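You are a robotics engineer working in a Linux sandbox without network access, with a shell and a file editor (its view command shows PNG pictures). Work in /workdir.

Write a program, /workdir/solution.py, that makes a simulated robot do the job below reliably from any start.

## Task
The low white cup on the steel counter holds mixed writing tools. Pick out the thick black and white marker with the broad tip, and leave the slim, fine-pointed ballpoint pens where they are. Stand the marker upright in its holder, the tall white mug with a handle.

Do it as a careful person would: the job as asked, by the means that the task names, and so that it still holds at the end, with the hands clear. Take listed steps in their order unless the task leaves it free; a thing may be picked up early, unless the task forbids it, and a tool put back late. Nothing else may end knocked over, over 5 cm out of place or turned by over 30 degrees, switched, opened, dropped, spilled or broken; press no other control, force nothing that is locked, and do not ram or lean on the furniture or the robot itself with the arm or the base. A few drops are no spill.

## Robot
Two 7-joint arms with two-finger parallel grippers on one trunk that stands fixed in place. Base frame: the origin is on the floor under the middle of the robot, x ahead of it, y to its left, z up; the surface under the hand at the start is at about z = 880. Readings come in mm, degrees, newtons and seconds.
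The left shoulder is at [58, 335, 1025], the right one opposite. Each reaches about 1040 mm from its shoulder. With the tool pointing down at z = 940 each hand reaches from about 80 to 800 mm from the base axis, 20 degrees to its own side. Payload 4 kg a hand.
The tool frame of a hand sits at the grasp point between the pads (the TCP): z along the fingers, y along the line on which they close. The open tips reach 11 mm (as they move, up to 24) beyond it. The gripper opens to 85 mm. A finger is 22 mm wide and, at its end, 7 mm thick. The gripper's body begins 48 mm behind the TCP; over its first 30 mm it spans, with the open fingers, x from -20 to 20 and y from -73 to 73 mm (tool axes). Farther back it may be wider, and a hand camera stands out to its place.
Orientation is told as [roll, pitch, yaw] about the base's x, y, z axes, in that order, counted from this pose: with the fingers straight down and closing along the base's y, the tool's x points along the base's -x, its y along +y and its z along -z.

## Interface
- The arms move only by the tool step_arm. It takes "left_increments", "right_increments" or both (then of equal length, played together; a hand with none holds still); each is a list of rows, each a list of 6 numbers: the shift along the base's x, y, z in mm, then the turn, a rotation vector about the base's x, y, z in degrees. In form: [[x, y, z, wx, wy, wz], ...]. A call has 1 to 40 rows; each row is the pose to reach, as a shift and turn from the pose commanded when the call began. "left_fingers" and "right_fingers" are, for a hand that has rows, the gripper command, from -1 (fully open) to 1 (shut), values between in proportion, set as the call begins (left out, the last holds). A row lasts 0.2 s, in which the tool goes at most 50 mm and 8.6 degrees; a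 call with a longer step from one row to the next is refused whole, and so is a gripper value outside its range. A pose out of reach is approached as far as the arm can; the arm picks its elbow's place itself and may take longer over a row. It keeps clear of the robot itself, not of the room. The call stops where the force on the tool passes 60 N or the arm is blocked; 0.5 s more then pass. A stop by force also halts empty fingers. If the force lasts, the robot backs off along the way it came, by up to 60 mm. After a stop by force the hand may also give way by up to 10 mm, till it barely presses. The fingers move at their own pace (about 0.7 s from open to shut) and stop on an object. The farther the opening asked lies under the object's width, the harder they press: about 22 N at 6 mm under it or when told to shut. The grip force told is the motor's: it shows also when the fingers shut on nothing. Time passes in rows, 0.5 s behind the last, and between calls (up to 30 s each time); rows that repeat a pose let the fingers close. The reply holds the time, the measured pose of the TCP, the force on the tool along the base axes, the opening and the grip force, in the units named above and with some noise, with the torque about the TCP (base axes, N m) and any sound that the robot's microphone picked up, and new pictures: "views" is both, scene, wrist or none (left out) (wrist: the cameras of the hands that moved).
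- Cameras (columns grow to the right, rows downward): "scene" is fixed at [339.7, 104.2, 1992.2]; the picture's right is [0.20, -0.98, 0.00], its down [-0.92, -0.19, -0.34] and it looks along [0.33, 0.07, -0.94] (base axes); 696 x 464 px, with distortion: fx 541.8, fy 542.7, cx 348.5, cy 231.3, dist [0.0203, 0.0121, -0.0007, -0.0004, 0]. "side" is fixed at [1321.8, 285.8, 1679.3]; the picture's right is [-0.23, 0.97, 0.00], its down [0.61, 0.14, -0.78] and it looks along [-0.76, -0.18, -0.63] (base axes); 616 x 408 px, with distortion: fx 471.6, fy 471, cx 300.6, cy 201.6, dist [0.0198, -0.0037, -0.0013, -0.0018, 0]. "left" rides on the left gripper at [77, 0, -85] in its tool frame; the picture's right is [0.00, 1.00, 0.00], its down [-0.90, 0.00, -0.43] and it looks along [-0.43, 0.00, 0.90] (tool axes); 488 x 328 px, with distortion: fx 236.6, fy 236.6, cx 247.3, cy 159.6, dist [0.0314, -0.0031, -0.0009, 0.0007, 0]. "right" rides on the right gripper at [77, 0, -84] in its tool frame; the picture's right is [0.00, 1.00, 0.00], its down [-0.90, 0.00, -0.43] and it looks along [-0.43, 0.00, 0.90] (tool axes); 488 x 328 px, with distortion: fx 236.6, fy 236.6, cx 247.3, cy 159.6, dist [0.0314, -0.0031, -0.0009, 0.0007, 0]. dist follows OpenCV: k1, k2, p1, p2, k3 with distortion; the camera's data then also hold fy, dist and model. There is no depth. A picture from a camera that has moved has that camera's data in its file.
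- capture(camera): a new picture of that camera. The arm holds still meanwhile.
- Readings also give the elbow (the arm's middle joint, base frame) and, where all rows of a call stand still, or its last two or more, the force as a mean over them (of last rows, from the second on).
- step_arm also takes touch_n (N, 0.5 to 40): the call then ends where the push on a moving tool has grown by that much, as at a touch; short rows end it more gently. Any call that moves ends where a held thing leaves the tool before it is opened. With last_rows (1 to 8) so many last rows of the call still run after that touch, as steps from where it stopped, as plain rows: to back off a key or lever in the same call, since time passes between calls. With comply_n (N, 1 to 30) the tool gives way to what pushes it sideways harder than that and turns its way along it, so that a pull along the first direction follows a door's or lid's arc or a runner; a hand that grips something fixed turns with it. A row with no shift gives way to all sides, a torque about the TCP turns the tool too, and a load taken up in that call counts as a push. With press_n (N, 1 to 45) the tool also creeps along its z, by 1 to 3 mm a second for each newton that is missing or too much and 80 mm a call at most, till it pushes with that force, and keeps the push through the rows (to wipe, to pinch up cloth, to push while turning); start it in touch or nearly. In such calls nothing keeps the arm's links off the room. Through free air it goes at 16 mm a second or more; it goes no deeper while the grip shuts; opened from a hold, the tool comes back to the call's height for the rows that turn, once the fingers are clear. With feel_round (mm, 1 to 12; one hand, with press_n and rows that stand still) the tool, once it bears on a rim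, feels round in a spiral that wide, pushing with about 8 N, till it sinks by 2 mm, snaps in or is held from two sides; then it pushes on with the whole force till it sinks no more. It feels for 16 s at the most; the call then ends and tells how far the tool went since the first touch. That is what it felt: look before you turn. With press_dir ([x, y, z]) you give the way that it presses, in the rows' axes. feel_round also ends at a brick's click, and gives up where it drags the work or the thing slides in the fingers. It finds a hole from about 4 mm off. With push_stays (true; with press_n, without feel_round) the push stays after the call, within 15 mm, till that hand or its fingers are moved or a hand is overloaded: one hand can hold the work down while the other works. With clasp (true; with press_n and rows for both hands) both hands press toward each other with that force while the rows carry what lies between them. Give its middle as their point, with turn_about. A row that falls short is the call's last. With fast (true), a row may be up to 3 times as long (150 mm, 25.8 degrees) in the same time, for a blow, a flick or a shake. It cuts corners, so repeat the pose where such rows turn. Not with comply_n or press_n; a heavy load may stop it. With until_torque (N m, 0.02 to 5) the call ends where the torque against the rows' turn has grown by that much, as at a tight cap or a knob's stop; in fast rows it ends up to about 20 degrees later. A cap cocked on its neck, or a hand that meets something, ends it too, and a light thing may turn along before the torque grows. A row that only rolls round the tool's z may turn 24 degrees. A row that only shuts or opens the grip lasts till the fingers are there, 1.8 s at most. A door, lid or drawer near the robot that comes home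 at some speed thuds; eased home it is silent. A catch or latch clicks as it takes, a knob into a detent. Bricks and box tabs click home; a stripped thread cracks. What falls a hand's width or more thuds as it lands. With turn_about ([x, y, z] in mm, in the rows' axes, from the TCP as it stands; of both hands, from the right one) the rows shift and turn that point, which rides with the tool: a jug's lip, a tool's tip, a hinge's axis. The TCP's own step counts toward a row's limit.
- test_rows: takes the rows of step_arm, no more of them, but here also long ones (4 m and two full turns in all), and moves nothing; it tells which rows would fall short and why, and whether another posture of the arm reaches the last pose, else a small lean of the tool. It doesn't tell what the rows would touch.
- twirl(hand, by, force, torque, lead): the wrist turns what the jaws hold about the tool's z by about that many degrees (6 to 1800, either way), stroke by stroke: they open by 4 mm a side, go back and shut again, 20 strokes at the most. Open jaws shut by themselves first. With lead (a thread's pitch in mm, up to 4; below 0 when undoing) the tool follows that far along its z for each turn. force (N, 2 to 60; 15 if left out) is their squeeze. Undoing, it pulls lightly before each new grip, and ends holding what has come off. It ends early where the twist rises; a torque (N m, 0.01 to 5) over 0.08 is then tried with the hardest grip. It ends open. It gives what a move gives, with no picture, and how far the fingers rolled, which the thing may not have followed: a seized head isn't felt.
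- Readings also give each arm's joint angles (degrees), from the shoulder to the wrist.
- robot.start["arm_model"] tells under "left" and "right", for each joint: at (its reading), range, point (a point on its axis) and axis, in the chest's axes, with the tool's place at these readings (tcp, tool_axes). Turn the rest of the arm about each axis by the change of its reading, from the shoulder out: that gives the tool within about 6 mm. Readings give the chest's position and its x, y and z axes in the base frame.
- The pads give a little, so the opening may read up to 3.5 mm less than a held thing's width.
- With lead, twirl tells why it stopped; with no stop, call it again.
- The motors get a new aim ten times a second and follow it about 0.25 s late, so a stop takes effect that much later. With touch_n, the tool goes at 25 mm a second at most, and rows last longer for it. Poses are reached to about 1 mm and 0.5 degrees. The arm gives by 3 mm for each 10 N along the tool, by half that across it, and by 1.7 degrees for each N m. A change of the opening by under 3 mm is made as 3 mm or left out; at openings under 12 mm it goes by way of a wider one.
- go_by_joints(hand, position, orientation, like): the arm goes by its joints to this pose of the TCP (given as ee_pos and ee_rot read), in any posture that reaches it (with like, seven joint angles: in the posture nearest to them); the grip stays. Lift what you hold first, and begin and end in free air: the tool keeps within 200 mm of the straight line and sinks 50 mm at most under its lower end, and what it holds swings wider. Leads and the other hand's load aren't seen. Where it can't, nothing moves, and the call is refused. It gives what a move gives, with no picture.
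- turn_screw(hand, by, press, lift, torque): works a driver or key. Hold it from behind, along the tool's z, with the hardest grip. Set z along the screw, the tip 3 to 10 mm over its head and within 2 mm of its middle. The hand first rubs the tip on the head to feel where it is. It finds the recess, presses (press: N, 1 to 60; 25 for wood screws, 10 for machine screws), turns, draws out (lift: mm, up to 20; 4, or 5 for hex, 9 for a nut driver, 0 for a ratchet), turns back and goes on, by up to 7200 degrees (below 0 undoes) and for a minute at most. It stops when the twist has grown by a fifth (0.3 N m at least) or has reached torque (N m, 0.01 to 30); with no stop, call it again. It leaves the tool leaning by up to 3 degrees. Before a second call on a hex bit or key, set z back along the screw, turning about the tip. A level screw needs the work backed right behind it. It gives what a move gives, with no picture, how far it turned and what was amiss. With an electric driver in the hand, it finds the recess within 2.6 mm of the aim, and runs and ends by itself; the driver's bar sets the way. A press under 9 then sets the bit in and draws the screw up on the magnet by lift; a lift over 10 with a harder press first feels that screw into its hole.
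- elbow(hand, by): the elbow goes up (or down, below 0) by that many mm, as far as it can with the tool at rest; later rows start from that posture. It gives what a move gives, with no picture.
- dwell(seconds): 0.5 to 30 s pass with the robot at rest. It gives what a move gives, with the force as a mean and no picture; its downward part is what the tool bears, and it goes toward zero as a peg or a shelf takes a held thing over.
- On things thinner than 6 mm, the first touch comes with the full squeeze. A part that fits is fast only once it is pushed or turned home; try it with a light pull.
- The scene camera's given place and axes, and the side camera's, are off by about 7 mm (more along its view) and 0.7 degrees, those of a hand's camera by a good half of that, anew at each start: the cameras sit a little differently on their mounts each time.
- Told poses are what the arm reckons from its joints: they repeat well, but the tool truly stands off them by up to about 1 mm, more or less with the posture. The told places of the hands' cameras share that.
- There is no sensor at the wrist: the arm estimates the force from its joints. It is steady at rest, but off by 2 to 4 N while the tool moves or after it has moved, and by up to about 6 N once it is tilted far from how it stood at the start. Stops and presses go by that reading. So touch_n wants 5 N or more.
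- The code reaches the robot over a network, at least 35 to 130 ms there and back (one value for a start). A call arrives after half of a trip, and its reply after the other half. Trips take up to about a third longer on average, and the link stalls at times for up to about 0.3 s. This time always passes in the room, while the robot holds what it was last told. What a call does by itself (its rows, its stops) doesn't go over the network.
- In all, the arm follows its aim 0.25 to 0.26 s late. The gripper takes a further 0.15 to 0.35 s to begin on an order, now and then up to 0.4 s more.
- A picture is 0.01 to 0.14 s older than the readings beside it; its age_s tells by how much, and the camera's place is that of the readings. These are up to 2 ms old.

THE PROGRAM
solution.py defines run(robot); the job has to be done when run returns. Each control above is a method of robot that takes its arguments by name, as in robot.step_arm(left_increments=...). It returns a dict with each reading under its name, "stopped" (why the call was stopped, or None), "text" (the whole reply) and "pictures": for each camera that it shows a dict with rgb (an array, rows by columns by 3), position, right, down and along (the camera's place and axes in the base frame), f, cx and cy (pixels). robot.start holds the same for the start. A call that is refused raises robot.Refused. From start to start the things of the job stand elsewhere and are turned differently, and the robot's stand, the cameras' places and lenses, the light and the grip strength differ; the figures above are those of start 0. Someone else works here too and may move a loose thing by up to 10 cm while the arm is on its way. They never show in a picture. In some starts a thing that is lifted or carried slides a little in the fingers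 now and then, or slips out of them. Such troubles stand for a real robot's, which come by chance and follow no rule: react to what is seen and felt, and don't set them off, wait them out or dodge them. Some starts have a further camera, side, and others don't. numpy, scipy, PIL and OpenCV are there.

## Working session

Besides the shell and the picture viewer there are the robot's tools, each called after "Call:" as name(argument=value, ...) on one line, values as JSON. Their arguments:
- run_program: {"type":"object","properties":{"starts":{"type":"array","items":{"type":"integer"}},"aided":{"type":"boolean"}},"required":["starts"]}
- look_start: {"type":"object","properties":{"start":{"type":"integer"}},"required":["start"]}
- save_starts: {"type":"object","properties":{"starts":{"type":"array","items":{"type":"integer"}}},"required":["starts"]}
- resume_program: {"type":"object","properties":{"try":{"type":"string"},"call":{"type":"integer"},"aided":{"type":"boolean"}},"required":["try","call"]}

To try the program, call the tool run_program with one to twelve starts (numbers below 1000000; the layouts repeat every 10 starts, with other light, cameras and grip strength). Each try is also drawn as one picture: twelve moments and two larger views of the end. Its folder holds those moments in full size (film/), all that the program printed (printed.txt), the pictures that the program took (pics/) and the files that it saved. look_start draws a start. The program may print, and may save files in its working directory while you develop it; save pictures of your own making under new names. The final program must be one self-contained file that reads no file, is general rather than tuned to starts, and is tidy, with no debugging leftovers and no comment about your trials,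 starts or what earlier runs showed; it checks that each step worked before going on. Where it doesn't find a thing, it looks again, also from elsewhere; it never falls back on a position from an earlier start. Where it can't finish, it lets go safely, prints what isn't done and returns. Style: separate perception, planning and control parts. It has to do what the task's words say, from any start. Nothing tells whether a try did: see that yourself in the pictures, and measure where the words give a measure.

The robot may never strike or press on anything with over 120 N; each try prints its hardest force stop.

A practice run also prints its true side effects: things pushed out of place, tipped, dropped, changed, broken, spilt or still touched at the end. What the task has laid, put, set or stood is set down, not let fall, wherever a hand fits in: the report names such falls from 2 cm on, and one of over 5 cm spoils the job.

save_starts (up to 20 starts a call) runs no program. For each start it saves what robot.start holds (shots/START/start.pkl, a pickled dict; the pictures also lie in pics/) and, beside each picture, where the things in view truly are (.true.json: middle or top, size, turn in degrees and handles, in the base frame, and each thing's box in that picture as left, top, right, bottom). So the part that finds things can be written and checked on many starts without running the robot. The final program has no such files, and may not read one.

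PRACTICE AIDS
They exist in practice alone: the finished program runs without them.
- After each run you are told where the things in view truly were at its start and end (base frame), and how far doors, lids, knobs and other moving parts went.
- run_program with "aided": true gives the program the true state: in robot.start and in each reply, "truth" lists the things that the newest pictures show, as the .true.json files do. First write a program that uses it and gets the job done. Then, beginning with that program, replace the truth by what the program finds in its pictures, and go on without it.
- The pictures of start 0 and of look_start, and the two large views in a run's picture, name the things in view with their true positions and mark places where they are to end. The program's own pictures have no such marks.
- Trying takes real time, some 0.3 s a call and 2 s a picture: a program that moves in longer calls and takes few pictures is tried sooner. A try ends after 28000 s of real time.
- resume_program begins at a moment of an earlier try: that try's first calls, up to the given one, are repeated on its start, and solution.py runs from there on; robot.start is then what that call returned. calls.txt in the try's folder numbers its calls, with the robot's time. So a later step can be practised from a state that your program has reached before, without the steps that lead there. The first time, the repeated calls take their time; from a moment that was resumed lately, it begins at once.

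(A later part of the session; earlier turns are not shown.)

Call:
run_program(starts=[401,402,403,404,405,406,407,408,409])

```text
start 401: the program ran to its end; ended at 94 s after 55 calls; force stops 0; side effects: none; picture: runs/015_start401/film.png
truly, at the start (base frame, mm): board marker middle [797.0, 184.0, 938.0], turned -103.0 degrees; mug top [700.0, -205.0, 886.0], turned 179.0 degrees; dish cloth middle [489.0, -250.0, 898.0], its own corners [[386.0, -205.0, 881.0], [458.0, -249.0, 881.0], [529.0, -241.0, 881.0], [501.0, -160.0, 881.0]], 27% lying open; dish cloth middle [403.0, -428.0, 897.0], its own corners [[413.0, -327.0, 891.0], [433.0, -444.0, 881.0], [363.0, -539.0, 881.0], [343.0, -327.0, 881.0]], 34% lying open; mug middle [681.0, -205.0, 936.0], turned 179.0 degrees; calculator seven key middle [596.0, 7.0, 899.0], slid to -0.0 (shut 0.0, open 2.0); calculator four key middle [619.0, 2.0, 899.0], slid to -0.0 (shut 0.0, open 2.0); calculator eight key middle [601.0, 31.0, 899.0], slid to -0.0 (shut 0.0, open 2.0); calculator one key middle [642.0, -3.0, 899.0], slid to -0.0 (shut 0.0, open 2.0); calculator five key middle [624.0, 26.0, 899.0], slid to -0.0 (shut 0.0, open 2.0); calculator clear key middle [665.0, -8.0, 899.0], slid to -0.0 (shut 0.0, open 2.0); calculator nine key middle [606.0, 54.0, 899.0], slid to -0.0 (shut 0.0, open 2.0); calculator middle [615.0, 40.0, 890.0], turned 78.0 degrees; calculator two key middle [647.0, 21.0, 899.0], slid to -0.0 (shut 0.0, open 2.0); calculator six key middle [629.0, 49.0, 899.0], slid to -0.0 (shut 0.0, open 2.0); calculator zero key middle [670.0, 16.0, 899.0], slid to -0.0 (shut 0.0, open 2.0)
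truly, at the end (base frame, mm): board marker middle [716.0, -204.0, 953.0], turned 4.0 degrees; mug top [700.0, -205.0, 886.0], turned 179.0 degrees; mug middle [681.0, -205.0, 936.0], turned 179.0 degrees; dish cloth middle [489.0, -250.0, 898.0], its own corners [[386.0, -205.0, 881.0], [458.0, -249.0, 881.0], [529.0, -241.0, 881.0], [501.0, -160.0, 881.0]], 27% lying open; tissue box middle [385.0, 618.0, 924.0], turned -86.0 degrees; dish cloth middle [403.0, -428.0, 897.0], its own corners [[413.0, -327.0, 891.0], [433.0, -444.0, 881.0], [363.0, -539.0, 881.0], [343.0, -327.0, 881.0]], 34% lying open; calculator clear key middle [665.0, -8.0, 899.0], slid to -0.0 (shut 0.0, open 2.0); calculator one key middle [642.0, -3.0, 899.0], slid to -0.0 (shut 0.0, open 2.0); calculator four key middle [619.0, 2.0, 899.0], slid to -0.0 (shut 0.0, open 2.0); calculator seven key middle [596.0, 7.0, 899.0], slid to -0.0 (shut 0.0, open 2.0); ballpoint pen middle [515.0, 503.0, 885.0], turned 2.0 degrees; calculator zero key middle [670.0, 16.0, 899.0], slid to -0.0 (shut 0.0, open 2.0); calculator two key middle [647.0, 21.0, 899.0], slid to -0.0 (shut 0.0, open 2.0); calculator five key middle [624.0, 26.0, 899.0], slid to -0.0 (shut 0.0, open 2.0); calculator eight key middle [601.0, 31.0, 899.0], slid to -0.0 (shut 0.0, open 2.0); calculator divide key middle [675.0, 39.0, 899.0], slid to -0.0 (shut 0.0, open 2.0)
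truly, parts that move: calculator seven key slides from 0 (shut) to 2 (open) mm: -0 at the start, -0 to -0 on the way, -0 at the end; calculator four key slides from 0 (shut) to 2 (open) mm: -0 at the start, -0 to -0 on the way, -0 at the end; calculator eight key slides from 0 (shut) to 2 (open) mm: -0 at the start, -0 to -0 on the way, -0 at the end; calculator one key slides from 0 (shut) to 2 (open) mm: -0 at the start, -0 to -0 on the way, -0 at the end; calculator five key slides from 0 (shut) to 2 (open) mm: -0 at the start, -0 to -0 on the way, -0 at the end; calculator clear key slides from 0 (shut) to 2 (open) mm: -0 at the start, -0 to -0 on the way, -0 at the end; calculator nine key slides from 0 (shut) to 2 (open) mm: -0 at the start, -0 to -0 on the way, -0 at the end; calculator two key slides from 0 (shut) to 2 (open) mm: -0 at the start, -0 to -0 on the way, -0 at the end
Done: the marker stands in the mug.

start 402: the program ran to its end; ended at 94 s after 55 calls; force stops 0; side effects: none; picture: runs/015_start402/film.png
truly, at the start (base frame, mm): board marker middle [797.0, 134.0, 938.0], turned -103.0 degrees; mug top [704.0, -212.0, 886.0], turned -144.0 degrees; ballpoint pen middle [579.0, 239.0, 885.0], turned -32.0 degrees; calculator times key middle [611.0, 28.0, 899.0], slid to -0.0 (shut 0.0, open 2.0); calculator nine key middle [606.0, 4.0, 899.0], slid to -0.0 (shut 0.0, open 2.0); calculator eight key middle [601.0, -19.0, 899.0], slid to -0.0 (shut 0.0, open 2.0); calculator minus key middle [634.0, 23.0, 899.0], slid to -0.0 (shut 0.0, open 2.0); calculator six key middle [629.0, -1.0, 899.0], slid to -0.0 (shut 0.0, open 2.0); calculator middle [615.0, -10.0, 890.0], turned 78.0 degrees; calculator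 seven key middle [596.0, -43.0, 899.0], slid to -0.0 (shut 0.0, open 2.0); calculator five key middle [624.0, -24.0, 899.0], slid to -0.0 (shut 0.0, open 2.0); calculator plus key middle [657.0, 18.0, 899.0], slid to -0.0 (shut 0.0, open 2.0); calculator three key middle [652.0, -6.0, 899.0], slid to -0.0 (shut 0.0, open 2.0); calculator four key middle [619.0, -48.0, 899.0], slid to -0.0 (shut 0.0, open 2.0); calculator two key middle [647.0, -29.0, 899.0], slid to -0.0 (shut 0.0, open 2.0); calculator equals key middle [680.0, 13.0, 899.0], slid to -0.0 (shut 0.0, open 2.0)
truly, at the end (base frame, mm): board marker middle [720.0, -213.0, 953.0], turned 0.0 degrees; mug top [704.0, -212.0, 886.0], turned -144.0 degrees; mug middle [689.0, -223.0, 936.0], turned -144.0 degrees; ballpoint pen middle [515.0, 453.0, 885.0], turned 2.0 degrees; tissue box middle [385.0, 568.0, 924.0], turned -86.0 degrees; dish cloth middle [489.0, -300.0, 898.0], its own corners [[386.0, -255.0, 881.0], [458.0, -299.0, 881.0], [529.0, -291.0, 881.0], [501.0, -210.0, 881.0]], 27% lying open; order book cover middle [555.0, 565.0, 889.0], turned to -0.0 degrees (shut 0.0, open 170.0); order book middle [555.0, 565.0, 884.0], turned -85.0 degrees; calculator clear key middle [665.0, -58.0, 899.0], slid to -0.0 (shut 0.0, open 2.0); calculator one key middle [642.0, -53.0, 899.0], slid to -0.0 (shut 0.0, open 2.0); calculator four key middle [619.0, -48.0, 899.0], slid to -0.0 (shut 0.0, open 2.0); calculator seven key middle [596.0, -43.0, 899.0], slid to -0.0 (shut 0.0, open 2.0); mobile phone middle [635.0, 340.0, 886.0], turned 18.0 degrees; calculator zero key middle [670.0, -34.0, 899.0], slid to -0.0 (shut 0.0, open 2.0); calculator two key middle [647.0, -29.0, 899.0], slid to -0.0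 (shut 0.0, open 2.0); calculator five key middle [624.0, -24.0, 899.0], slid to -0.0 (shut 0.0, open 2.0)
truly, parts that move: calculator times key slides from 0 (shut) to 2 (open) mm: -0 at the start, -0 to -0 on the way, -0 at the end; calculator nine key slides from 0 (shut) to 2 (open) mm: -0 at the start, -0 to -0 on the way, -0 at the end; calculator eight key slides from 0 (shut) to 2 (open) mm: -0 at the start, -0 to -0 on the way, -0 at the end; calculator minus key slides from 0 (shut) to 2 (open) mm: -0 at the start, -0 to -0 on the way, -0 at the end; calculator six key slides from 0 (shut) to 2 (open) mm: -0 at the start, -0 to -0 on the way, -0 at the end; calculator seven key slides from 0 (shut) to 2 (open) mm: -0 at the start, -0 to -0 on the way, -0 at the end; calculator five key slides from 0 (shut) to 2 (open) mm: -0 at the start, -0 to -0 on the way, -0 at the end; calculator plus key slides from 0 (shut) to 2 (open) mm: -0 at the start, -0 to -0 on the way, -0 at the end
Done: the marker stands in the mug.

start 403: the program ran to its end; ended at 93 s after 51 calls; force stops 0; side effects: none; picture: runs/015_start403/film.png
truly, at the start (base frame, mm): board marker middle [847.0, 84.0, 938.0], turned -103.0 degrees; mug top [745.0, -259.0, 886.0], turned -10.0 degrees; dish cloth middle [539.0, -350.0, 898.0], its own corners [[436.0, -305.0, 881.0], [508.0, -349.0, 881.0], [579.0, -341.0, 881.0], [551.0, -260.0, 881.0]], 27% lying open; ballpoint pen middle [629.0, 189.0, 885.0], turned -32.0 degrees; calculator times key middle [661.0, -22.0, 899.0], slid to -0.0 (shut 0.0, open 2.0); calculator nine key middle [656.0, -46.0, 899.0], slid to -0.0 (shut 0.0, open 2.0)
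truly, at the end (base frame, mm): board marker middle [761.0, -255.0, 953.0], turned 14.0 degrees; mug top [745.0, -259.0, 886.0], turned -10.0 degrees; mug middle [763.0, -262.0, 936.0], turned -10.0 degrees; dish cloth middle [539.0, -350.0, 898.0], its own corners [[436.0, -305.0, 881.0], [508.0, -349.0, 881.0], [579.0, -341.0, 881.0], [551.0, -260.0, 881.0]], 27% lying open; tissue box middle [435.0, 518.0, 924.0], turned -86.0 degrees; calculator one key middle [692.0, -102.0, 899.0], slid to -0.0 (shut 0.0, open 2.0); calculator clear key middle [715.0, -107.0, 899.0], slid to -0.0 (shut 0.0, open 2.0); calculator four key middle [669.0, -98.0, 899.0], slid to -0.0 (shut 0.0, open 2.0); calculator seven key middle [646.0, -93.0, 899.0], slid to -0.0 (shut 0.0, open 2.0); calculator two key middle [697.0, -79.0, 899.0], slid to -0.0 (shut 0.0, open 2.0); calculator zero key middle [720.0, -84.0, 899.0], slid to -0.0 (shut 0.0, open 2.0); calculator five key middle [674.0, -74.0, 899.0], slid to -0.0 (shut 0.0, open 2.0); calculator eight key middle [651.0, -69.0, 899.0], slid to -0.0 (shut 0.0, open 2.0); calculator three key middle [702.0, -56.0, 899.0], slid to -0.0 (shut 0.0, open 2.0); calculator divide key middle [725.0, -60.0, 899.0], slid to -0.0 (shut 0.0, open 2.0); calculator middle [665.0, -60.0, 890.0], turned 78.0 degrees
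truly, parts that move: calculator times key slides from 0 (shut) to 2 (open) mm: -0 at the start, -0 to -0 on the way, -0 at the end; calculator nine key slides from 0 (shut) to 2 (open) mm: -0 at the start, -0 to -0 on the way, -0 at the end; order book cover turns from 0 (shut) to 170 (open) degrees: -0 at the start, -0 to -0 on the way, -0 at the end; calculator seven key slides from 0 (shut) to 2 (open) mm: -0 at the start, -0 to -0 on the way, -0 at the end; calculator four key slides from 0 (shut) to 2 (open) mm: -0 at the start, -0 to -0 on the way, -0 at the end; calculator one key slides from 0 (shut) to 2 (open) mm: -0 at the start, -0 to -0 on the way, -0 at the end; calculator clear key slides from 0 (shut) to 2 (open) mm: -0 at the start, -0 to -0 on the way, -0 at the end; calculator eight key slides from 0 (shut) to 2 (open) mm: -0 at the start, -0 to -0 on the way, -0 at the end
Done: the marker stands in the mug.

start 404: the program ran to its end; ended at 98 s after 55 calls; force stops 0; side effects: none; picture: runs/015_start404/film.png
truly, at the start (base frame, mm): board marker middle [797.0, 134.0, 938.0], turned -103.0 degrees; mug top [674.0, -248.0, 886.0], turned 97.0 degrees; dish cloth middle [489.0, -300.0, 898.0], its own corners [[386.0, -255.0, 881.0], [458.0, -299.0, 881.0], [529.0, -291.0, 881.0], [501.0, -210.0, 881.0]], 27% lying open; ballpoint pen middle [579.0, 239.0, 885.0], turned -32.0 degrees; calculator times key middle [611.0, 28.0, 899.0], slid to -0.0 (shut 0.0, open 2.0); calculator nine key middle [606.0, 4.0, 899.0], slid to -0.0 (shut 0.0, open 2.0); calculator minus key middle [634.0, 23.0, 899.0], slid to -0.0 (shut 0.0, open 2.0); calculator eight key middle [601.0, -19.0, 899.0], slid to -0.0 (shut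 0.0, open 2.0); dish cloth middle [403.0, -478.0, 897.0], its own corners [[413.0, -376.0, 891.0], [434.0, -494.0, 881.0], [363.0, -589.0, 881.0], [343.0, -377.0, 881.0]], 34% lying open; calculator six key middle [629.0, -1.0, 899.0], slid to -0.0 (shut 0.0, open 2.0); calculator middle [615.0, -10.0, 890.0], turned 78.0 degrees; calculator seven key middle [596.0, -43.0, 899.0], slid to -0.0 (shut 0.0, open 2.0); calculator five key middle [624.0, -24.0, 899.0], slid to -0.0 (shut 0.0, open 2.0); calculator plus key middle [657.0, 18.0, 899.0], slid to -0.0 (shut 0.0, open 2.0); mug middle [672.0, -229.0, 936.0], turned 97.0 degrees; calculator three key middle [652.0, -6.0, 899.0], slid to -0.0 (shut 0.0, open 2.0)
truly, at the end (base frame, mm): board marker middle [690.0, -244.0, 953.0], turned 14.0 degrees; mug top [674.0, -248.0, 886.0], turned 97.0 degrees; mug middle [672.0, -230.0, 936.0], turned 97.0 degrees; dish cloth middle [489.0, -300.0, 898.0], its own corners [[386.0, -255.0, 881.0], [458.0, -299.0, 881.0], [529.0, -291.0, 881.0], [501.0, -210.0, 881.0]], 27% lying open; tissue box middle [385.0, 568.0, 924.0], turned -86.0 degrees; ballpoint pen middle [515.0, 454.0, 885.0], turned 2.0 degrees; order book cover middle [555.0, 565.0, 889.0], turned to -0.0 degrees (shut 0.0, open 170.0); order book middle [555.0, 565.0, 884.0], turned -85.0 degrees; mobile phone middle [635.0, 340.0, 886.0], turned 18.0 degrees; dish cloth middle [403.0, -478.0, 897.0], its own corners [[413.0, -376.0, 891.0], [434.0, -494.0, 881.0], [363.0, -589.0, 881.0], [343.0, -377.0, 881.0]], 34% lying open; ballpoint pen middle [579.0, 239.0, 885.0], turned -32.0 degrees; calculator one key middle [642.0, -52.0, 899.0], slid to -0.0 (shut 0.0, open 2.0); calculator four key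 middle [619.0, -48.0, 899.0], slid to -0.0 (shut 0.0, open 2.0); calculator clear key middle [665.0, -57.0, 899.0], slid to -0.0 (shut 0.0, open 2.0); calculator seven key middle [596.0, -43.0, 899.0], slid to -0.0 (shut 0.0, open 2.0); tissue box middle [395.0, 705.0, 924.0], turned -87.0 degrees
truly, parts that move: calculator times key slides from 0 (shut) to 2 (open) mm: -0 at the start, -0 to -0 on the way, -0 at the end; calculator nine key slides from 0 (shut) to 2 (open) mm: -0 at the start, -0 to -0 on the way, -0 at the end; calculator minus key slides from 0 (shut) to 2 (open) mm: -0 at the start, -0 to -0 on the way, -0 at the end; calculator eight key slides from 0 (shut) to 2 (open) mm: -0 at the start, -0 to -0 on the way, -0 at the end; calculator six key slides from 0 (shut) to 2 (open) mm: -0 at the start, -0 to -0 on the way, -0 at the end; calculator seven key slides from 0 (shut) to 2 (open) mm: -0 at the start, -0 to -0 on the way, -0 at the end; calculator five key slides from 0 (shut) to 2 (open) mm: -0 at the start, -0 to -0 on the way, -0 at the end; calculator plus key slides from 0 (shut) to 2 (open) mm: -0 at the start, -0 to -0 on the way, -0 at the end
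Done: the marker stands in the mug.

start 405: the program ran to its end; ended at 96 s after 55 calls; force stops 0; side effects: none; picture: runs/015_start405/film.png
truly, at the start (base frame, mm): board marker middle [797.0, 184.0, 938.0], turned -103.0 degrees; mug top [715.0, -268.0, 886.0], turned -165.0 degrees; dish cloth middle [489.0, -250.0, 898.0], its own corners [[386.0, -205.0, 881.0], [458.0, -249.0, 881.0], [529.0, -241.0, 881.0], [501.0, -160.0, 881.0]], 27% lying open; tissue box middle [385.0, 618.0, 924.0], turned -86.0 degrees; dish cloth middle [403.0, -428.0, 897.0], its own corners [[413.0, -327.0, 891.0], [433.0, -444.0, 881.0], [363.0, -539.0, 881.0], [343.0, -327.0, 881.0]], 34% lying open; tissue box middle [395.0, 755.0, 924.0], turned -87.0 degrees; ballpoint pen middle [515.0, 503.0, 885.0], turned 2.0 degrees; mug middle [697.0, -273.0, 936.0], turned -165.0 degrees; calculator seven key middle [596.0, 7.0, 899.0], slid to -0.0 (shut 0.0, open 2.0); calculator four key middle [619.0, 2.0, 899.0], slid to -0.0 (shut 0.0, open 2.0); order book cover middle [555.0, 615.0, 889.0], turned to -0.0 degrees (shut 0.0, open 170.0); calculator eight key middle [601.0, 31.0, 899.0], slid to -0.0 (shut 0.0, open 2.0); order book middle [555.0, 615.0, 884.0], turned -85.0 degrees; calculator one key middle [642.0, -3.0, 899.0], slid to -0.0 (shut 0.0, open 2.0); calculator five key middle [624.0, 26.0, 899.0], slid to -0.0 (shut 0.0, open 2.0); calculator clear key middle [665.0, -8.0, 899.0], slid to -0.0 (shut 0.0, open 2.0)
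truly, at the end (base frame, mm): board marker middle [732.0, -264.0, 953.0], turned 12.0 degrees; mug top [715.0, -268.0, 886.0], turned -165.0 degrees; mug middle [697.0, -273.0, 936.0], turned -165.0 degrees; dish cloth middle [489.0, -250.0, 898.0], its own corners [[386.0, -205.0, 881.0], [458.0, -249.0, 881.0], [529.0, -241.0, 881.0], [501.0, -160.0, 881.0]], 27% lying open; tissue box middle [385.0, 618.0, 924.0], turned -86.0 degrees; dish cloth middle [403.0, -428.0, 897.0], its own corners [[413.0, -327.0, 891.0], [433.0, -444.0, 881.0], [363.0, -539.0, 881.0], [343.0, -327.0, 881.0]], 34% lying open; tissue box middle [395.0, 755.0, 924.0], turned -87.0 degrees; ballpoint pen middle [515.0, 503.0, 885.0], turned 2.0 degrees; order book cover middle [555.0, 615.0, 889.0], turned to -0.0 degrees (shut 0.0, open 170.0); order book middle [555.0, 615.0, 884.0], turned -85.0 degrees; calculator clear key middle [665.0, -8.0, 899.0], slid to -0.0 (shut 0.0, open 2.0); calculator one key middle [642.0, -3.0, 899.0], slid to -0.0 (shut 0.0, open 2.0); calculator four key middle [619.0, 2.0, 899.0], slid to -0.0 (shut 0.0, open 2.0); calculator seven key middle [596.0, 7.0, 899.0], slid to -0.0 (shut 0.0, open 2.0); top counter drawer middle [757.0, -299.0, 744.0], slid to 0.0 (shut 0.0, open 460.0); calculator zero key middle [670.0, 16.0, 899.0], slid to -0.0 (shut 0.0, open 2.0)
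truly, parts that move: calculator seven key slides from 0 (shut) to 2 (open) mm: -0 at the start, -0 to -0 on the way, -0 at the end; calculator four key slides from 0 (shut) to 2 (open) mm: -0 at the start, -0 to -0 on the way, -0 at the end; order book cover turns from 0 (shut) to 170 (open) degrees: -0 at the start, -0 to -0 on the way, -0 at the end; calculator eight key slides from 0 (shut) to 2 (open) mm: -0 at the start, -0 to -0 on the way, -0 at the end; calculator one key slides from 0 (shut) to 2 (open) mm: -0 at the start, -0 to -0 on the way, -0 at the end; calculator five key slides from 0 (shut) to 2 (open) mm: -0 at the start, -0 to -0 on the way, -0 at the end; calculator clear key slides from 0 (shut) to 2 (open) mm: -0 at the start, -0 to -0 on the way, -0 at the end; calculator two key slides from 0 (shut) to 2 (open) mm: -0 at the start, -0 to -0 on the way, -0 at the end
Done: the marker stands in the mug.

start 406: the program ran to its end; ended at 95 s after 55 calls; force stops 0; side effects: none; picture: runs/015_start406/film.png
truly, at the start (base frame, mm): board marker middle [797.0, 184.0, 938.0], turned -103.0 degrees; mug top [731.0, -96.0, 886.0], turned -13.0 degrees; dish cloth middle [489.0, -250.0, 898.0], its own corners [[386.0, -205.0, 881.0], [458.0, -249.0, 881.0], [529.0, -241.0, 881.0], [501.0, -160.0, 881.0]], 27% lying open; ballpoint pen middle [579.0, 289.0, 885.0], turned -32.0 degrees; calculator times key middle [611.0, 78.0, 899.0], slid to -0.0 (shut 0.0, open 2.0); calculator nine key middle [606.0, 54.0, 899.0], slid to -0.0 (shut 0.0, open 2.0); calculator eight key middle [601.0, 31.0, 899.0], slid to -0.0 (shut 0.0, open 2.0); calculator minus key middle [634.0, 73.0, 899.0], slid to -0.0 (shut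 0.0, open 2.0); dish cloth middle [403.0, -428.0, 897.0], its own corners [[413.0, -326.0, 891.0], [434.0, -444.0, 881.0], [363.0, -539.0, 881.0], [343.0, -327.0, 881.0]], 34% lying open; calculator seven key middle [596.0, 7.0, 899.0], slid to -0.0 (shut 0.0, open 2.0); calculator middle [615.0, 40.0, 890.0], turned 78.0 degrees; calculator six key middle [629.0, 49.0, 899.0], slid to -0.0 (shut 0.0, open 2.0); calculator four key middle [619.0, 2.0, 899.0], slid to -0.0 (shut 0.0, open 2.0); calculator five key middle [624.0, 26.0, 899.0], slid to -0.0 (shut 0.0, open 2.0); calculator plus key middle [657.0, 68.0, 899.0], slid to -0.0 (shut 0.0, open 2.0); calculator three key middle [652.0, 44.0, 899.0], slid to -0.0 (shut 0.0, open 2.0)
truly, at the end (base frame, mm): board marker middle [742.0, -84.0, 953.0], turned 29.0 degrees; mug top [731.0, -96.0, 886.0], turned -13.0 degrees; mug middle [749.0, -100.0, 936.0], turned -13.0 degrees; ballpoint pen middle [515.0, 504.0, 885.0], turned 2.0 degrees; calculator clear key middle [665.0, -7.0, 899.0], slid to -0.0 (shut 0.0, open 2.0); calculator one key middle [642.0, -2.0, 899.0], slid to -0.0 (shut 0.0, open 2.0); calculator four key middle [619.0, 2.0, 899.0], slid to -0.0 (shut 0.0, open 2.0); tissue box middle [385.0, 618.0, 924.0], turned -86.0 degrees; dish cloth middle [489.0, -250.0, 898.0], its own corners [[386.0, -205.0, 881.0], [458.0, -249.0, 881.0], [529.0, -241.0, 881.0], [501.0, -160.0, 881.0]], 27% lying open; calculator seven key middle [596.0, 7.0, 899.0], slid to -0.0 (shut 0.0, open 2.0); calculator zero key middle [670.0, 16.0, 899.0], slid to -0.0 (shut 0.0, open 2.0); calculator two key middle [647.0, 21.0, 899.0], slid to -0.0 (shut 0.0, open 2.0); calculator five key middle [624.0, 26.0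, 899.0], slid to -0.0 (shut 0.0, open 2.0); calculator eight key middle [601.0, 31.0, 899.0], slid to -0.0 (shut 0.0, open 2.0); calculator divide key middle [675.0, 40.0, 899.0], slid to -0.0 (shut 0.0, open 2.0); calculator three key middle [652.0, 44.0, 899.0], slid to -0.0 (shut 0.0, open 2.0)
truly, parts that move: calculator times key slides from 0 (shut) to 2 (open) mm: -0 at the start, -0 to -0 on the way, -0 at the end; calculator nine key slides from 0 (shut) to 2 (open) mm: -0 at the start, -0 to -0 on the way, -0 at the end; calculator eight key slides from 0 (shut) to 2 (open) mm: -0 at the start, -0 to -0 on the way, -0 at the end; calculator minus key slides from 0 (shut) to 2 (open) mm: -0 at the start, -0 to -0 on the way, -0 at the end; calculator seven key slides from 0 (shut) to 2 (open) mm: -0 at the start, -0 to -0 on the way, -0 at the end; calculator six key slides from 0 (shut) to 2 (open) mm: -0 at the start, -0 to -0 on the way, -0 at the end; calculator four key slides from 0 (shut) to 2 (open) mm: -0 at the start, -0 to -0 on the way, -0 at the end; calculator five key slides from 0 (shut) to 2 (open) mm: -0 at the start, -0 to -0 on the way, -0 at the end
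Done: the marker stands in the mug.

start 407: the program ran to its end; ended at 103 s after 55 calls; force stops 0; side effects: none; picture: runs/015_start407/film.png
truly, at the start (base frame, mm): board marker middle [797.0, 134.0, 938.0], turned -103.0 degrees; mug top [746.0, -360.0, 886.0], turned -132.0 degrees; dish cloth middle [489.0, -300.0, 898.0], its own corners [[386.0, -255.0, 881.0], [458.0, -299.0, 881.0], [529.0, -291.0, 881.0], [501.0, -210.0, 881.0]], 27% lying open; dish cloth middle [403.0, -478.0, 897.0], its own corners [[413.0, -377.0, 891.0], [433.0, -494.0, 881.0], [363.0, -589.0, 881.0], [343.0, -377.0, 881.0]], 34% lying open; calculator times key middle [611.0, 28.0, 899.0], slid to -0.0 (shut 0.0, open 2.0); calculator nine key middle [606.0, 4.0, 899.0], slid to -0.0 (shut 0.0, open 2.0); calculator seven key middle [596.0, -43.0, 899.0], slid to -0.0 (shut 0.0, open 2.0); ballpoint pen middle [579.0, 239.0, 885.0], turned -32.0 degrees; calculator eight key middle [601.0, -19.0, 899.0], slid to -0.0 (shut 0.0, open 2.0); calculator four key middle [619.0, -48.0, 899.0], slid to -0.0 (shut 0.0, open 2.0); calculator minus key middle [634.0, 23.0, 899.0], slid to -0.0 (shut 0.0, open 2.0); calculator middle [615.0, -10.0, 890.0], turned 78.0 degrees; calculator six key middle [629.0, -1.0, 899.0], slid to -0.0 (shut 0.0, open 2.0); calculator five key middle [624.0, -24.0, 899.0], slid to -0.0 (shut 0.0, open 2.0); calculator one key middle [642.0, -53.0, 899.0], slid to -0.0 (shut 0.0, open 2.0); calculator plus key middle [657.0, 18.0, 899.0], slid to -0.0 (shut 0.0, open 2.0)
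truly, at the end (base frame, mm): board marker middle [763.0, -362.0, 953.0], turned -8.0 degrees; mug top [746.0, -360.0, 886.0], turned -132.0 degrees; mug middle [734.0, -374.0, 936.0], turned -132.0 degrees; dish cloth middle [489.0, -300.0, 898.0], its own corners [[386.0, -255.0, 881.0], [458.0, -299.0, 881.0], [529.0, -291.0, 881.0], [501.0, -210.0, 881.0]], 27% lying open; tissue box middle [385.0, 568.0, 924.0], turned -86.0 degrees; dish cloth middle [403.0, -478.0, 897.0], its own corners [[413.0, -377.0, 891.0], [433.0, -494.0, 881.0], [363.0, -589.0, 881.0], [343.0, -377.0, 881.0]], 34% lying open; ballpoint pen middle [515.0, 453.0, 885.0], turned 2.0 degrees; order book cover middle [555.0, 565.0, 889.0], turned to -0.0 degrees (shut 0.0, open 170.0); order book middle [555.0, 565.0, 884.0], turned -85.0 degrees; top counter drawer middle [757.0, -349.0, 744.0], slid to 0.0 (shut 0.0, open 460.0); mobile phone middle [635.0, 340.0, 886.0], turned 18.0 degrees; calculator clear key middle [665.0, -58.0, 899.0], slid to -0.0 (shut 0.0, open 2.0); calculator one key middle [642.0, -53.0, 899.0], slid to -0.0 (shut 0.0, open 2.0); ballpoint pen middle [579.0, 239.0, 885.0], turned -32.0 degrees; calculator four key middle [619.0, -48.0, 899.0], slid to -0.0 (shut 0.0, open 2.0); calculator seven key middle [596.0, -43.0, 899.0], slid to -0.0 (shut 0.0, open 2.0)
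truly, parts that move: calculator times key slides from 0 (shut) to 2 (open) mm: -0 at the start, -0 to -0 on the way, -0 at the end; calculator nine key slides from 0 (shut) to 2 (open) mm: -0 at the start, -0 to -0 on the way, -0 at the end; calculator seven key slides from 0 (shut) to 2 (open) mm: -0 at the start, -0 to -0 on the way, -0 at the end; calculator eight key slides from 0 (shut) to 2 (open) mm: -0 at the start, -0 to -0 on the way, -0 at the end; calculator four key slides from 0 (shut) to 2 (open) mm: -0 at the start, -0 to -0 on the way, -0 at the end; calculator minus key slides from 0 (shut) to 2 (open) mm: -0 at the start, -0 to -0 on the way, -0 at the end; calculator six key slides from 0 (shut) to 2 (open) mm: -0 at the start, -0 to -0 on the way, -0 at the end; calculator five key slides from 0 (shut) to 2 (open) mm: -0 at the start, -0 to -0 on the way, -0 at the end
Done: the marker stands in the mug.

start 408: the program ran to its end; ended at 96 s after 55 calls; force stops 0; side effects: none; picture: runs/015_start408/film.png
truly, at the start (base frame, mm): board marker middle [797.0, 184.0, 938.0], turned -103.0 degrees; mug top [660.0, -243.0, 886.0], turned 18.0 degrees; dish cloth middle [489.0, -250.0, 898.0], its own corners [[386.0, -205.0, 881.0], [458.0, -249.0, 881.0], [529.0, -241.0, 881.0], [501.0, -160.0, 881.0]], 27% lying open; mug middle [678.0, -238.0, 936.0], turned 18.0 degrees; calculator seven key middle [596.0, 7.0, 899.0], slid to -0.0 (shut 0.0, open 2.0); calculator four key middle [619.0, 2.0, 899.0], slid to -0.0 (shut 0.0, open 2.0); calculator eight key middle [601.0, 31.0, 899.0], slid to -0.0 (shut 0.0, open 2.0); calculator one key middle [642.0, -3.0, 899.0], slid to -0.0 (shut 0.0, open 2.0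); calculator five key middle [624.0, 26.0, 899.0], slid to -0.0 (shut 0.0, open 2.0); dish cloth middle [403.0, -428.0, 897.0], its own corners [[413.0, -327.0, 891.0], [433.0, -444.0, 881.0], [363.0, -539.0, 881.0], [343.0, -327.0, 881.0]], 34% lying open; calculator nine key middle [606.0, 54.0, 899.0], slid to -0.0 (shut 0.0, open 2.0); calculator middle [615.0, 40.0, 890.0], turned 78.0 degrees; calculator clear key middle [665.0, -8.0, 899.0], slid to -0.0 (shut 0.0, open 2.0); calculator two key middle [647.0, 21.0, 899.0], slid to -0.0 (shut 0.0, open 2.0); calculator six key middle [629.0, 49.0, 899.0], slid to -0.0 (shut 0.0, open 2.0); calculator zero key middle [670.0, 16.0, 899.0], slid to -0.0 (shut 0.0, open 2.0)
truly, at the end (base frame, mm): board marker middle [676.0, -238.0, 953.0], turned 15.0 degrees; mug top [660.0, -243.0, 886.0], turned 18.0 degrees; mug middle [678.0, -238.0, 936.0], turned 18.0 degrees; dish cloth middle [489.0, -250.0, 898.0], its own corners [[386.0, -205.0, 881.0], [458.0, -249.0, 881.0], [529.0, -241.0, 881.0], [501.0, -160.0, 881.0]], 27% lying open; dish cloth middle [403.0, -428.0, 897.0], its own corners [[413.0, -327.0, 891.0], [433.0, -444.0, 881.0], [363.0, -539.0, 881.0], [343.0, -327.0, 881.0]], 34% lying open; ballpoint pen middle [515.0, 503.0, 885.0], turned 2.0 degrees; calculator one key middle [642.0, -3.0, 899.0], slid to -0.0 (shut 0.0, open 2.0); calculator four key middle [619.0, 2.0, 899.0], slid to -0.0 (shut 0.0, open 2.0); calculator clear key middle [665.0, -8.0, 899.0], slid to -0.0 (shut 0.0, open 2.0); calculator seven key middle [596.0, 7.0, 899.0], slid to -0.0 (shut 0.0, open 2.0); order book cover middle [555.0, 615.0, 889.0], turned to -0.0 degrees (shut 0.0, open 170.0); ballpoint pen middle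 [579.0, 289.0, 885.0], turned -32.0 degrees; order book middle [555.0, 615.0, 884.0], turned -85.0 degrees; mobile phone middle [635.0, 390.0, 886.0], turned 18.0 degrees; calculator two key middle [647.0, 21.0, 899.0], slid to -0.0 (shut 0.0, open 2.0); calculator five key middle [624.0, 26.0, 899.0], slid to -0.0 (shut 0.0, open 2.0)
truly, parts that move: calculator seven key slides from 0 (shut) to 2 (open) mm: -0 at the start, -0 to -0 on the way, -0 at the end; calculator four key slides from 0 (shut) to 2 (open) mm: -0 at the start, -0 to -0 on the way, -0 at the end; calculator eight key slides from 0 (shut) to 2 (open) mm: -0 at the start, -0 to -0 on the way, -0 at the end; calculator one key slides from 0 (shut) to 2 (open) mm: -0 at the start, -0 to -0 on the way, -0 at the end; calculator five key slides from 0 (shut) to 2 (open) mm: -0 at the start, -0 to -0 on the way, -0 at the end; calculator nine key slides from 0 (shut) to 2 (open) mm: -0 at the start, -0 to -0 on the way, -0 at the end; calculator clear key slides from 0 (shut) to 2 (open) mm: -0 at the start, -0 to -0 on the way, -0 at the end; calculator two key slides from 0 (shut) to 2 (open) mm: -0 at the start, -0 to -0 on the way, -0 at the end
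Done: the marker stands in the mug.

start 409: the program ran to its end; ended at 95 s after 55 calls; force stops 0; side effects: none; picture: runs/015_start409/film.png
truly, at the start (base frame, mm): board marker middle [847.0, 134.0, 938.0], turned -103.0 degrees; mug top [782.0, -328.0, 886.0], turned -6.0 degrees; tissue box middle [435.0, 568.0, 924.0], turned -86.0 degrees; tissue box middle [445.0, 705.0, 924.0], turned -87.0 degrees; dish cloth middle [539.0, -300.0, 898.0], its own corners [[436.0, -255.0, 881.0], [508.0, -299.0, 881.0], [579.0, -291.0, 881.0], [551.0, -210.0, 881.0]], 27% lying open; ballpoint pen middle [565.0, 453.0, 885.0], turned 2.0 degrees; dish cloth middle [453.0, -478.0, 897.0], its own corners [[463.0, -377.0, 891.0], [483.0, -494.0, 881.0], [413.0, -589.0, 881.0], [393.0, -377.0, 881.0]], 34% lying open; order book cover middle [605.0, 565.0, 889.0], turned to -0.0 degrees (shut 0.0, open 170.0); order book middle [605.0, 565.0, 884.0], turned -85.0 degrees; payment notice middle [370.0, 845.0, 929.0], turned -88.0 degrees; calculator seven key middle [646.0, -43.0, 899.0], slid to -0.0 (shut 0.0, open 2.0)
truly, at the end (base frame, mm): board marker middle [798.0, -331.0, 953.0], turned -10.0 degrees; mug top [782.0, -328.0, 886.0], turned -6.0 degrees; mug middle [800.0, -330.0, 936.0], turned -6.0 degrees; tissue box middle [435.0, 568.0, 924.0], turned -86.0 degrees; dish cloth middle [539.0, -300.0, 898.0], its own corners [[436.0, -255.0, 881.0], [508.0, -299.0, 881.0], [579.0, -291.0, 881.0], [551.0, -210.0, 881.0]], 27% lying open; tissue box middle [445.0, 705.0, 924.0], turned -87.0 degrees; dish cloth middle [453.0, -478.0, 897.0], its own corners [[463.0, -377.0, 891.0], [483.0, -494.0, 881.0], [413.0,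 -589.0, 881.0], [393.0, -377.0, 881.0]], 34% lying open; ballpoint pen middle [565.0, 453.0, 885.0], turned 2.0 degrees; order book cover middle [605.0, 565.0, 889.0], turned to -0.0 degrees (shut 0.0, open 170.0); order book middle [605.0, 565.0, 884.0], turned -85.0 degrees; payment notice middle [370.0, 845.0, 929.0], turned -88.0 degrees; calculator clear key middle [715.0, -58.0, 899.0], slid to -0.0 (shut 0.0, open 2.0); calculator one key middle [692.0, -53.0, 899.0], slid to -0.0 (shut 0.0, open 2.0); calculator four key middle [669.0, -48.0, 899.0], slid to -0.0 (shut 0.0, open 2.0); calculator seven key middle [646.0, -43.0, 899.0], slid to -0.0 (shut 0.0, open 2.0); calculator zero key middle [720.0, -34.0, 899.0], slid to -0.0 (shut 0.0, open 2.0)
truly, parts that move: order book cover turns from 0 (shut) to 170 (open) degrees: -0 at the start, -0 to -0 on the way, -0 at the end; calculator seven key slides from 0 (shut) to 2 (open) mm: -0 at the start, -0 to -0 on the way, -0 at the end; calculator four key slides from 0 (shut) to 2 (open) mm: -0 at the start, -0 to -0 on the way, -0 at the end; calculator one key slides from 0 (shut) to 2 (open) mm: -0 at the start, -0 to -0 on the way, -0 at the end; calculator clear key slides from 0 (shut) to 2 (open) mm: -0 at the start, -0 to -0 on the way, -0 at the end; calculator eight key slides from 0 (shut) to 2 (open) mm: -0 at the start, -0 to -0 on the way, -0 at the end; calculator five key slides from 0 (shut) to 2 (open) mm: -0 at the start, -0 to -0 on the way, -0 at the end; calculator two key slides from 0 (shut) to 2 (open) mm: -0 at the start, -0 to -0 on the way, -0 at the end
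Done: the marker stands in the mug.
```

```bash
cd /workdir && ls runs/015_start401/film runs/015_start401 && python - <<'E'
import glob, cv2, numpy as np
ds=sorted(glob.glob('runs/01[45]_start*'))
tiles=[]
for d in ds:
    w=cv2.imread(sorted(glob.glob(d+'/pics/*_right.png'))[-1]); f=cv2.imread(sorted(glob.glob(d+'/film/*'))[-1])
    w=cv2.resize(w,(360,242)); f=cv2.resize(f,(360,242))
    t=np.hstack([f,w]); cv2.putText(t,d[-3:],(4,18),0,0.6,(0,255,255),2); tiles.append(t)
cv2.imwrite('dev/ends.png',np.vstack([np.hstack(tiles[i:i+2]) for i in range(0,10,2)]))
E
md5sum solution.py
```

```text
runs/015_start401:
calls.txt
film
film.png
pics
printed.txt
solution.py

runs/015_start401/film:
00_0s.png
01_11s.png
02_22s.png
03_27s.png
04_41s.png
05_46s.png
06_58s.png
07_65s.png
08_76s.png
09_81s.png
10_94s.png
11_94s.png
62ae2045f7eeefdd771499b42c110fd4  solution.py
```

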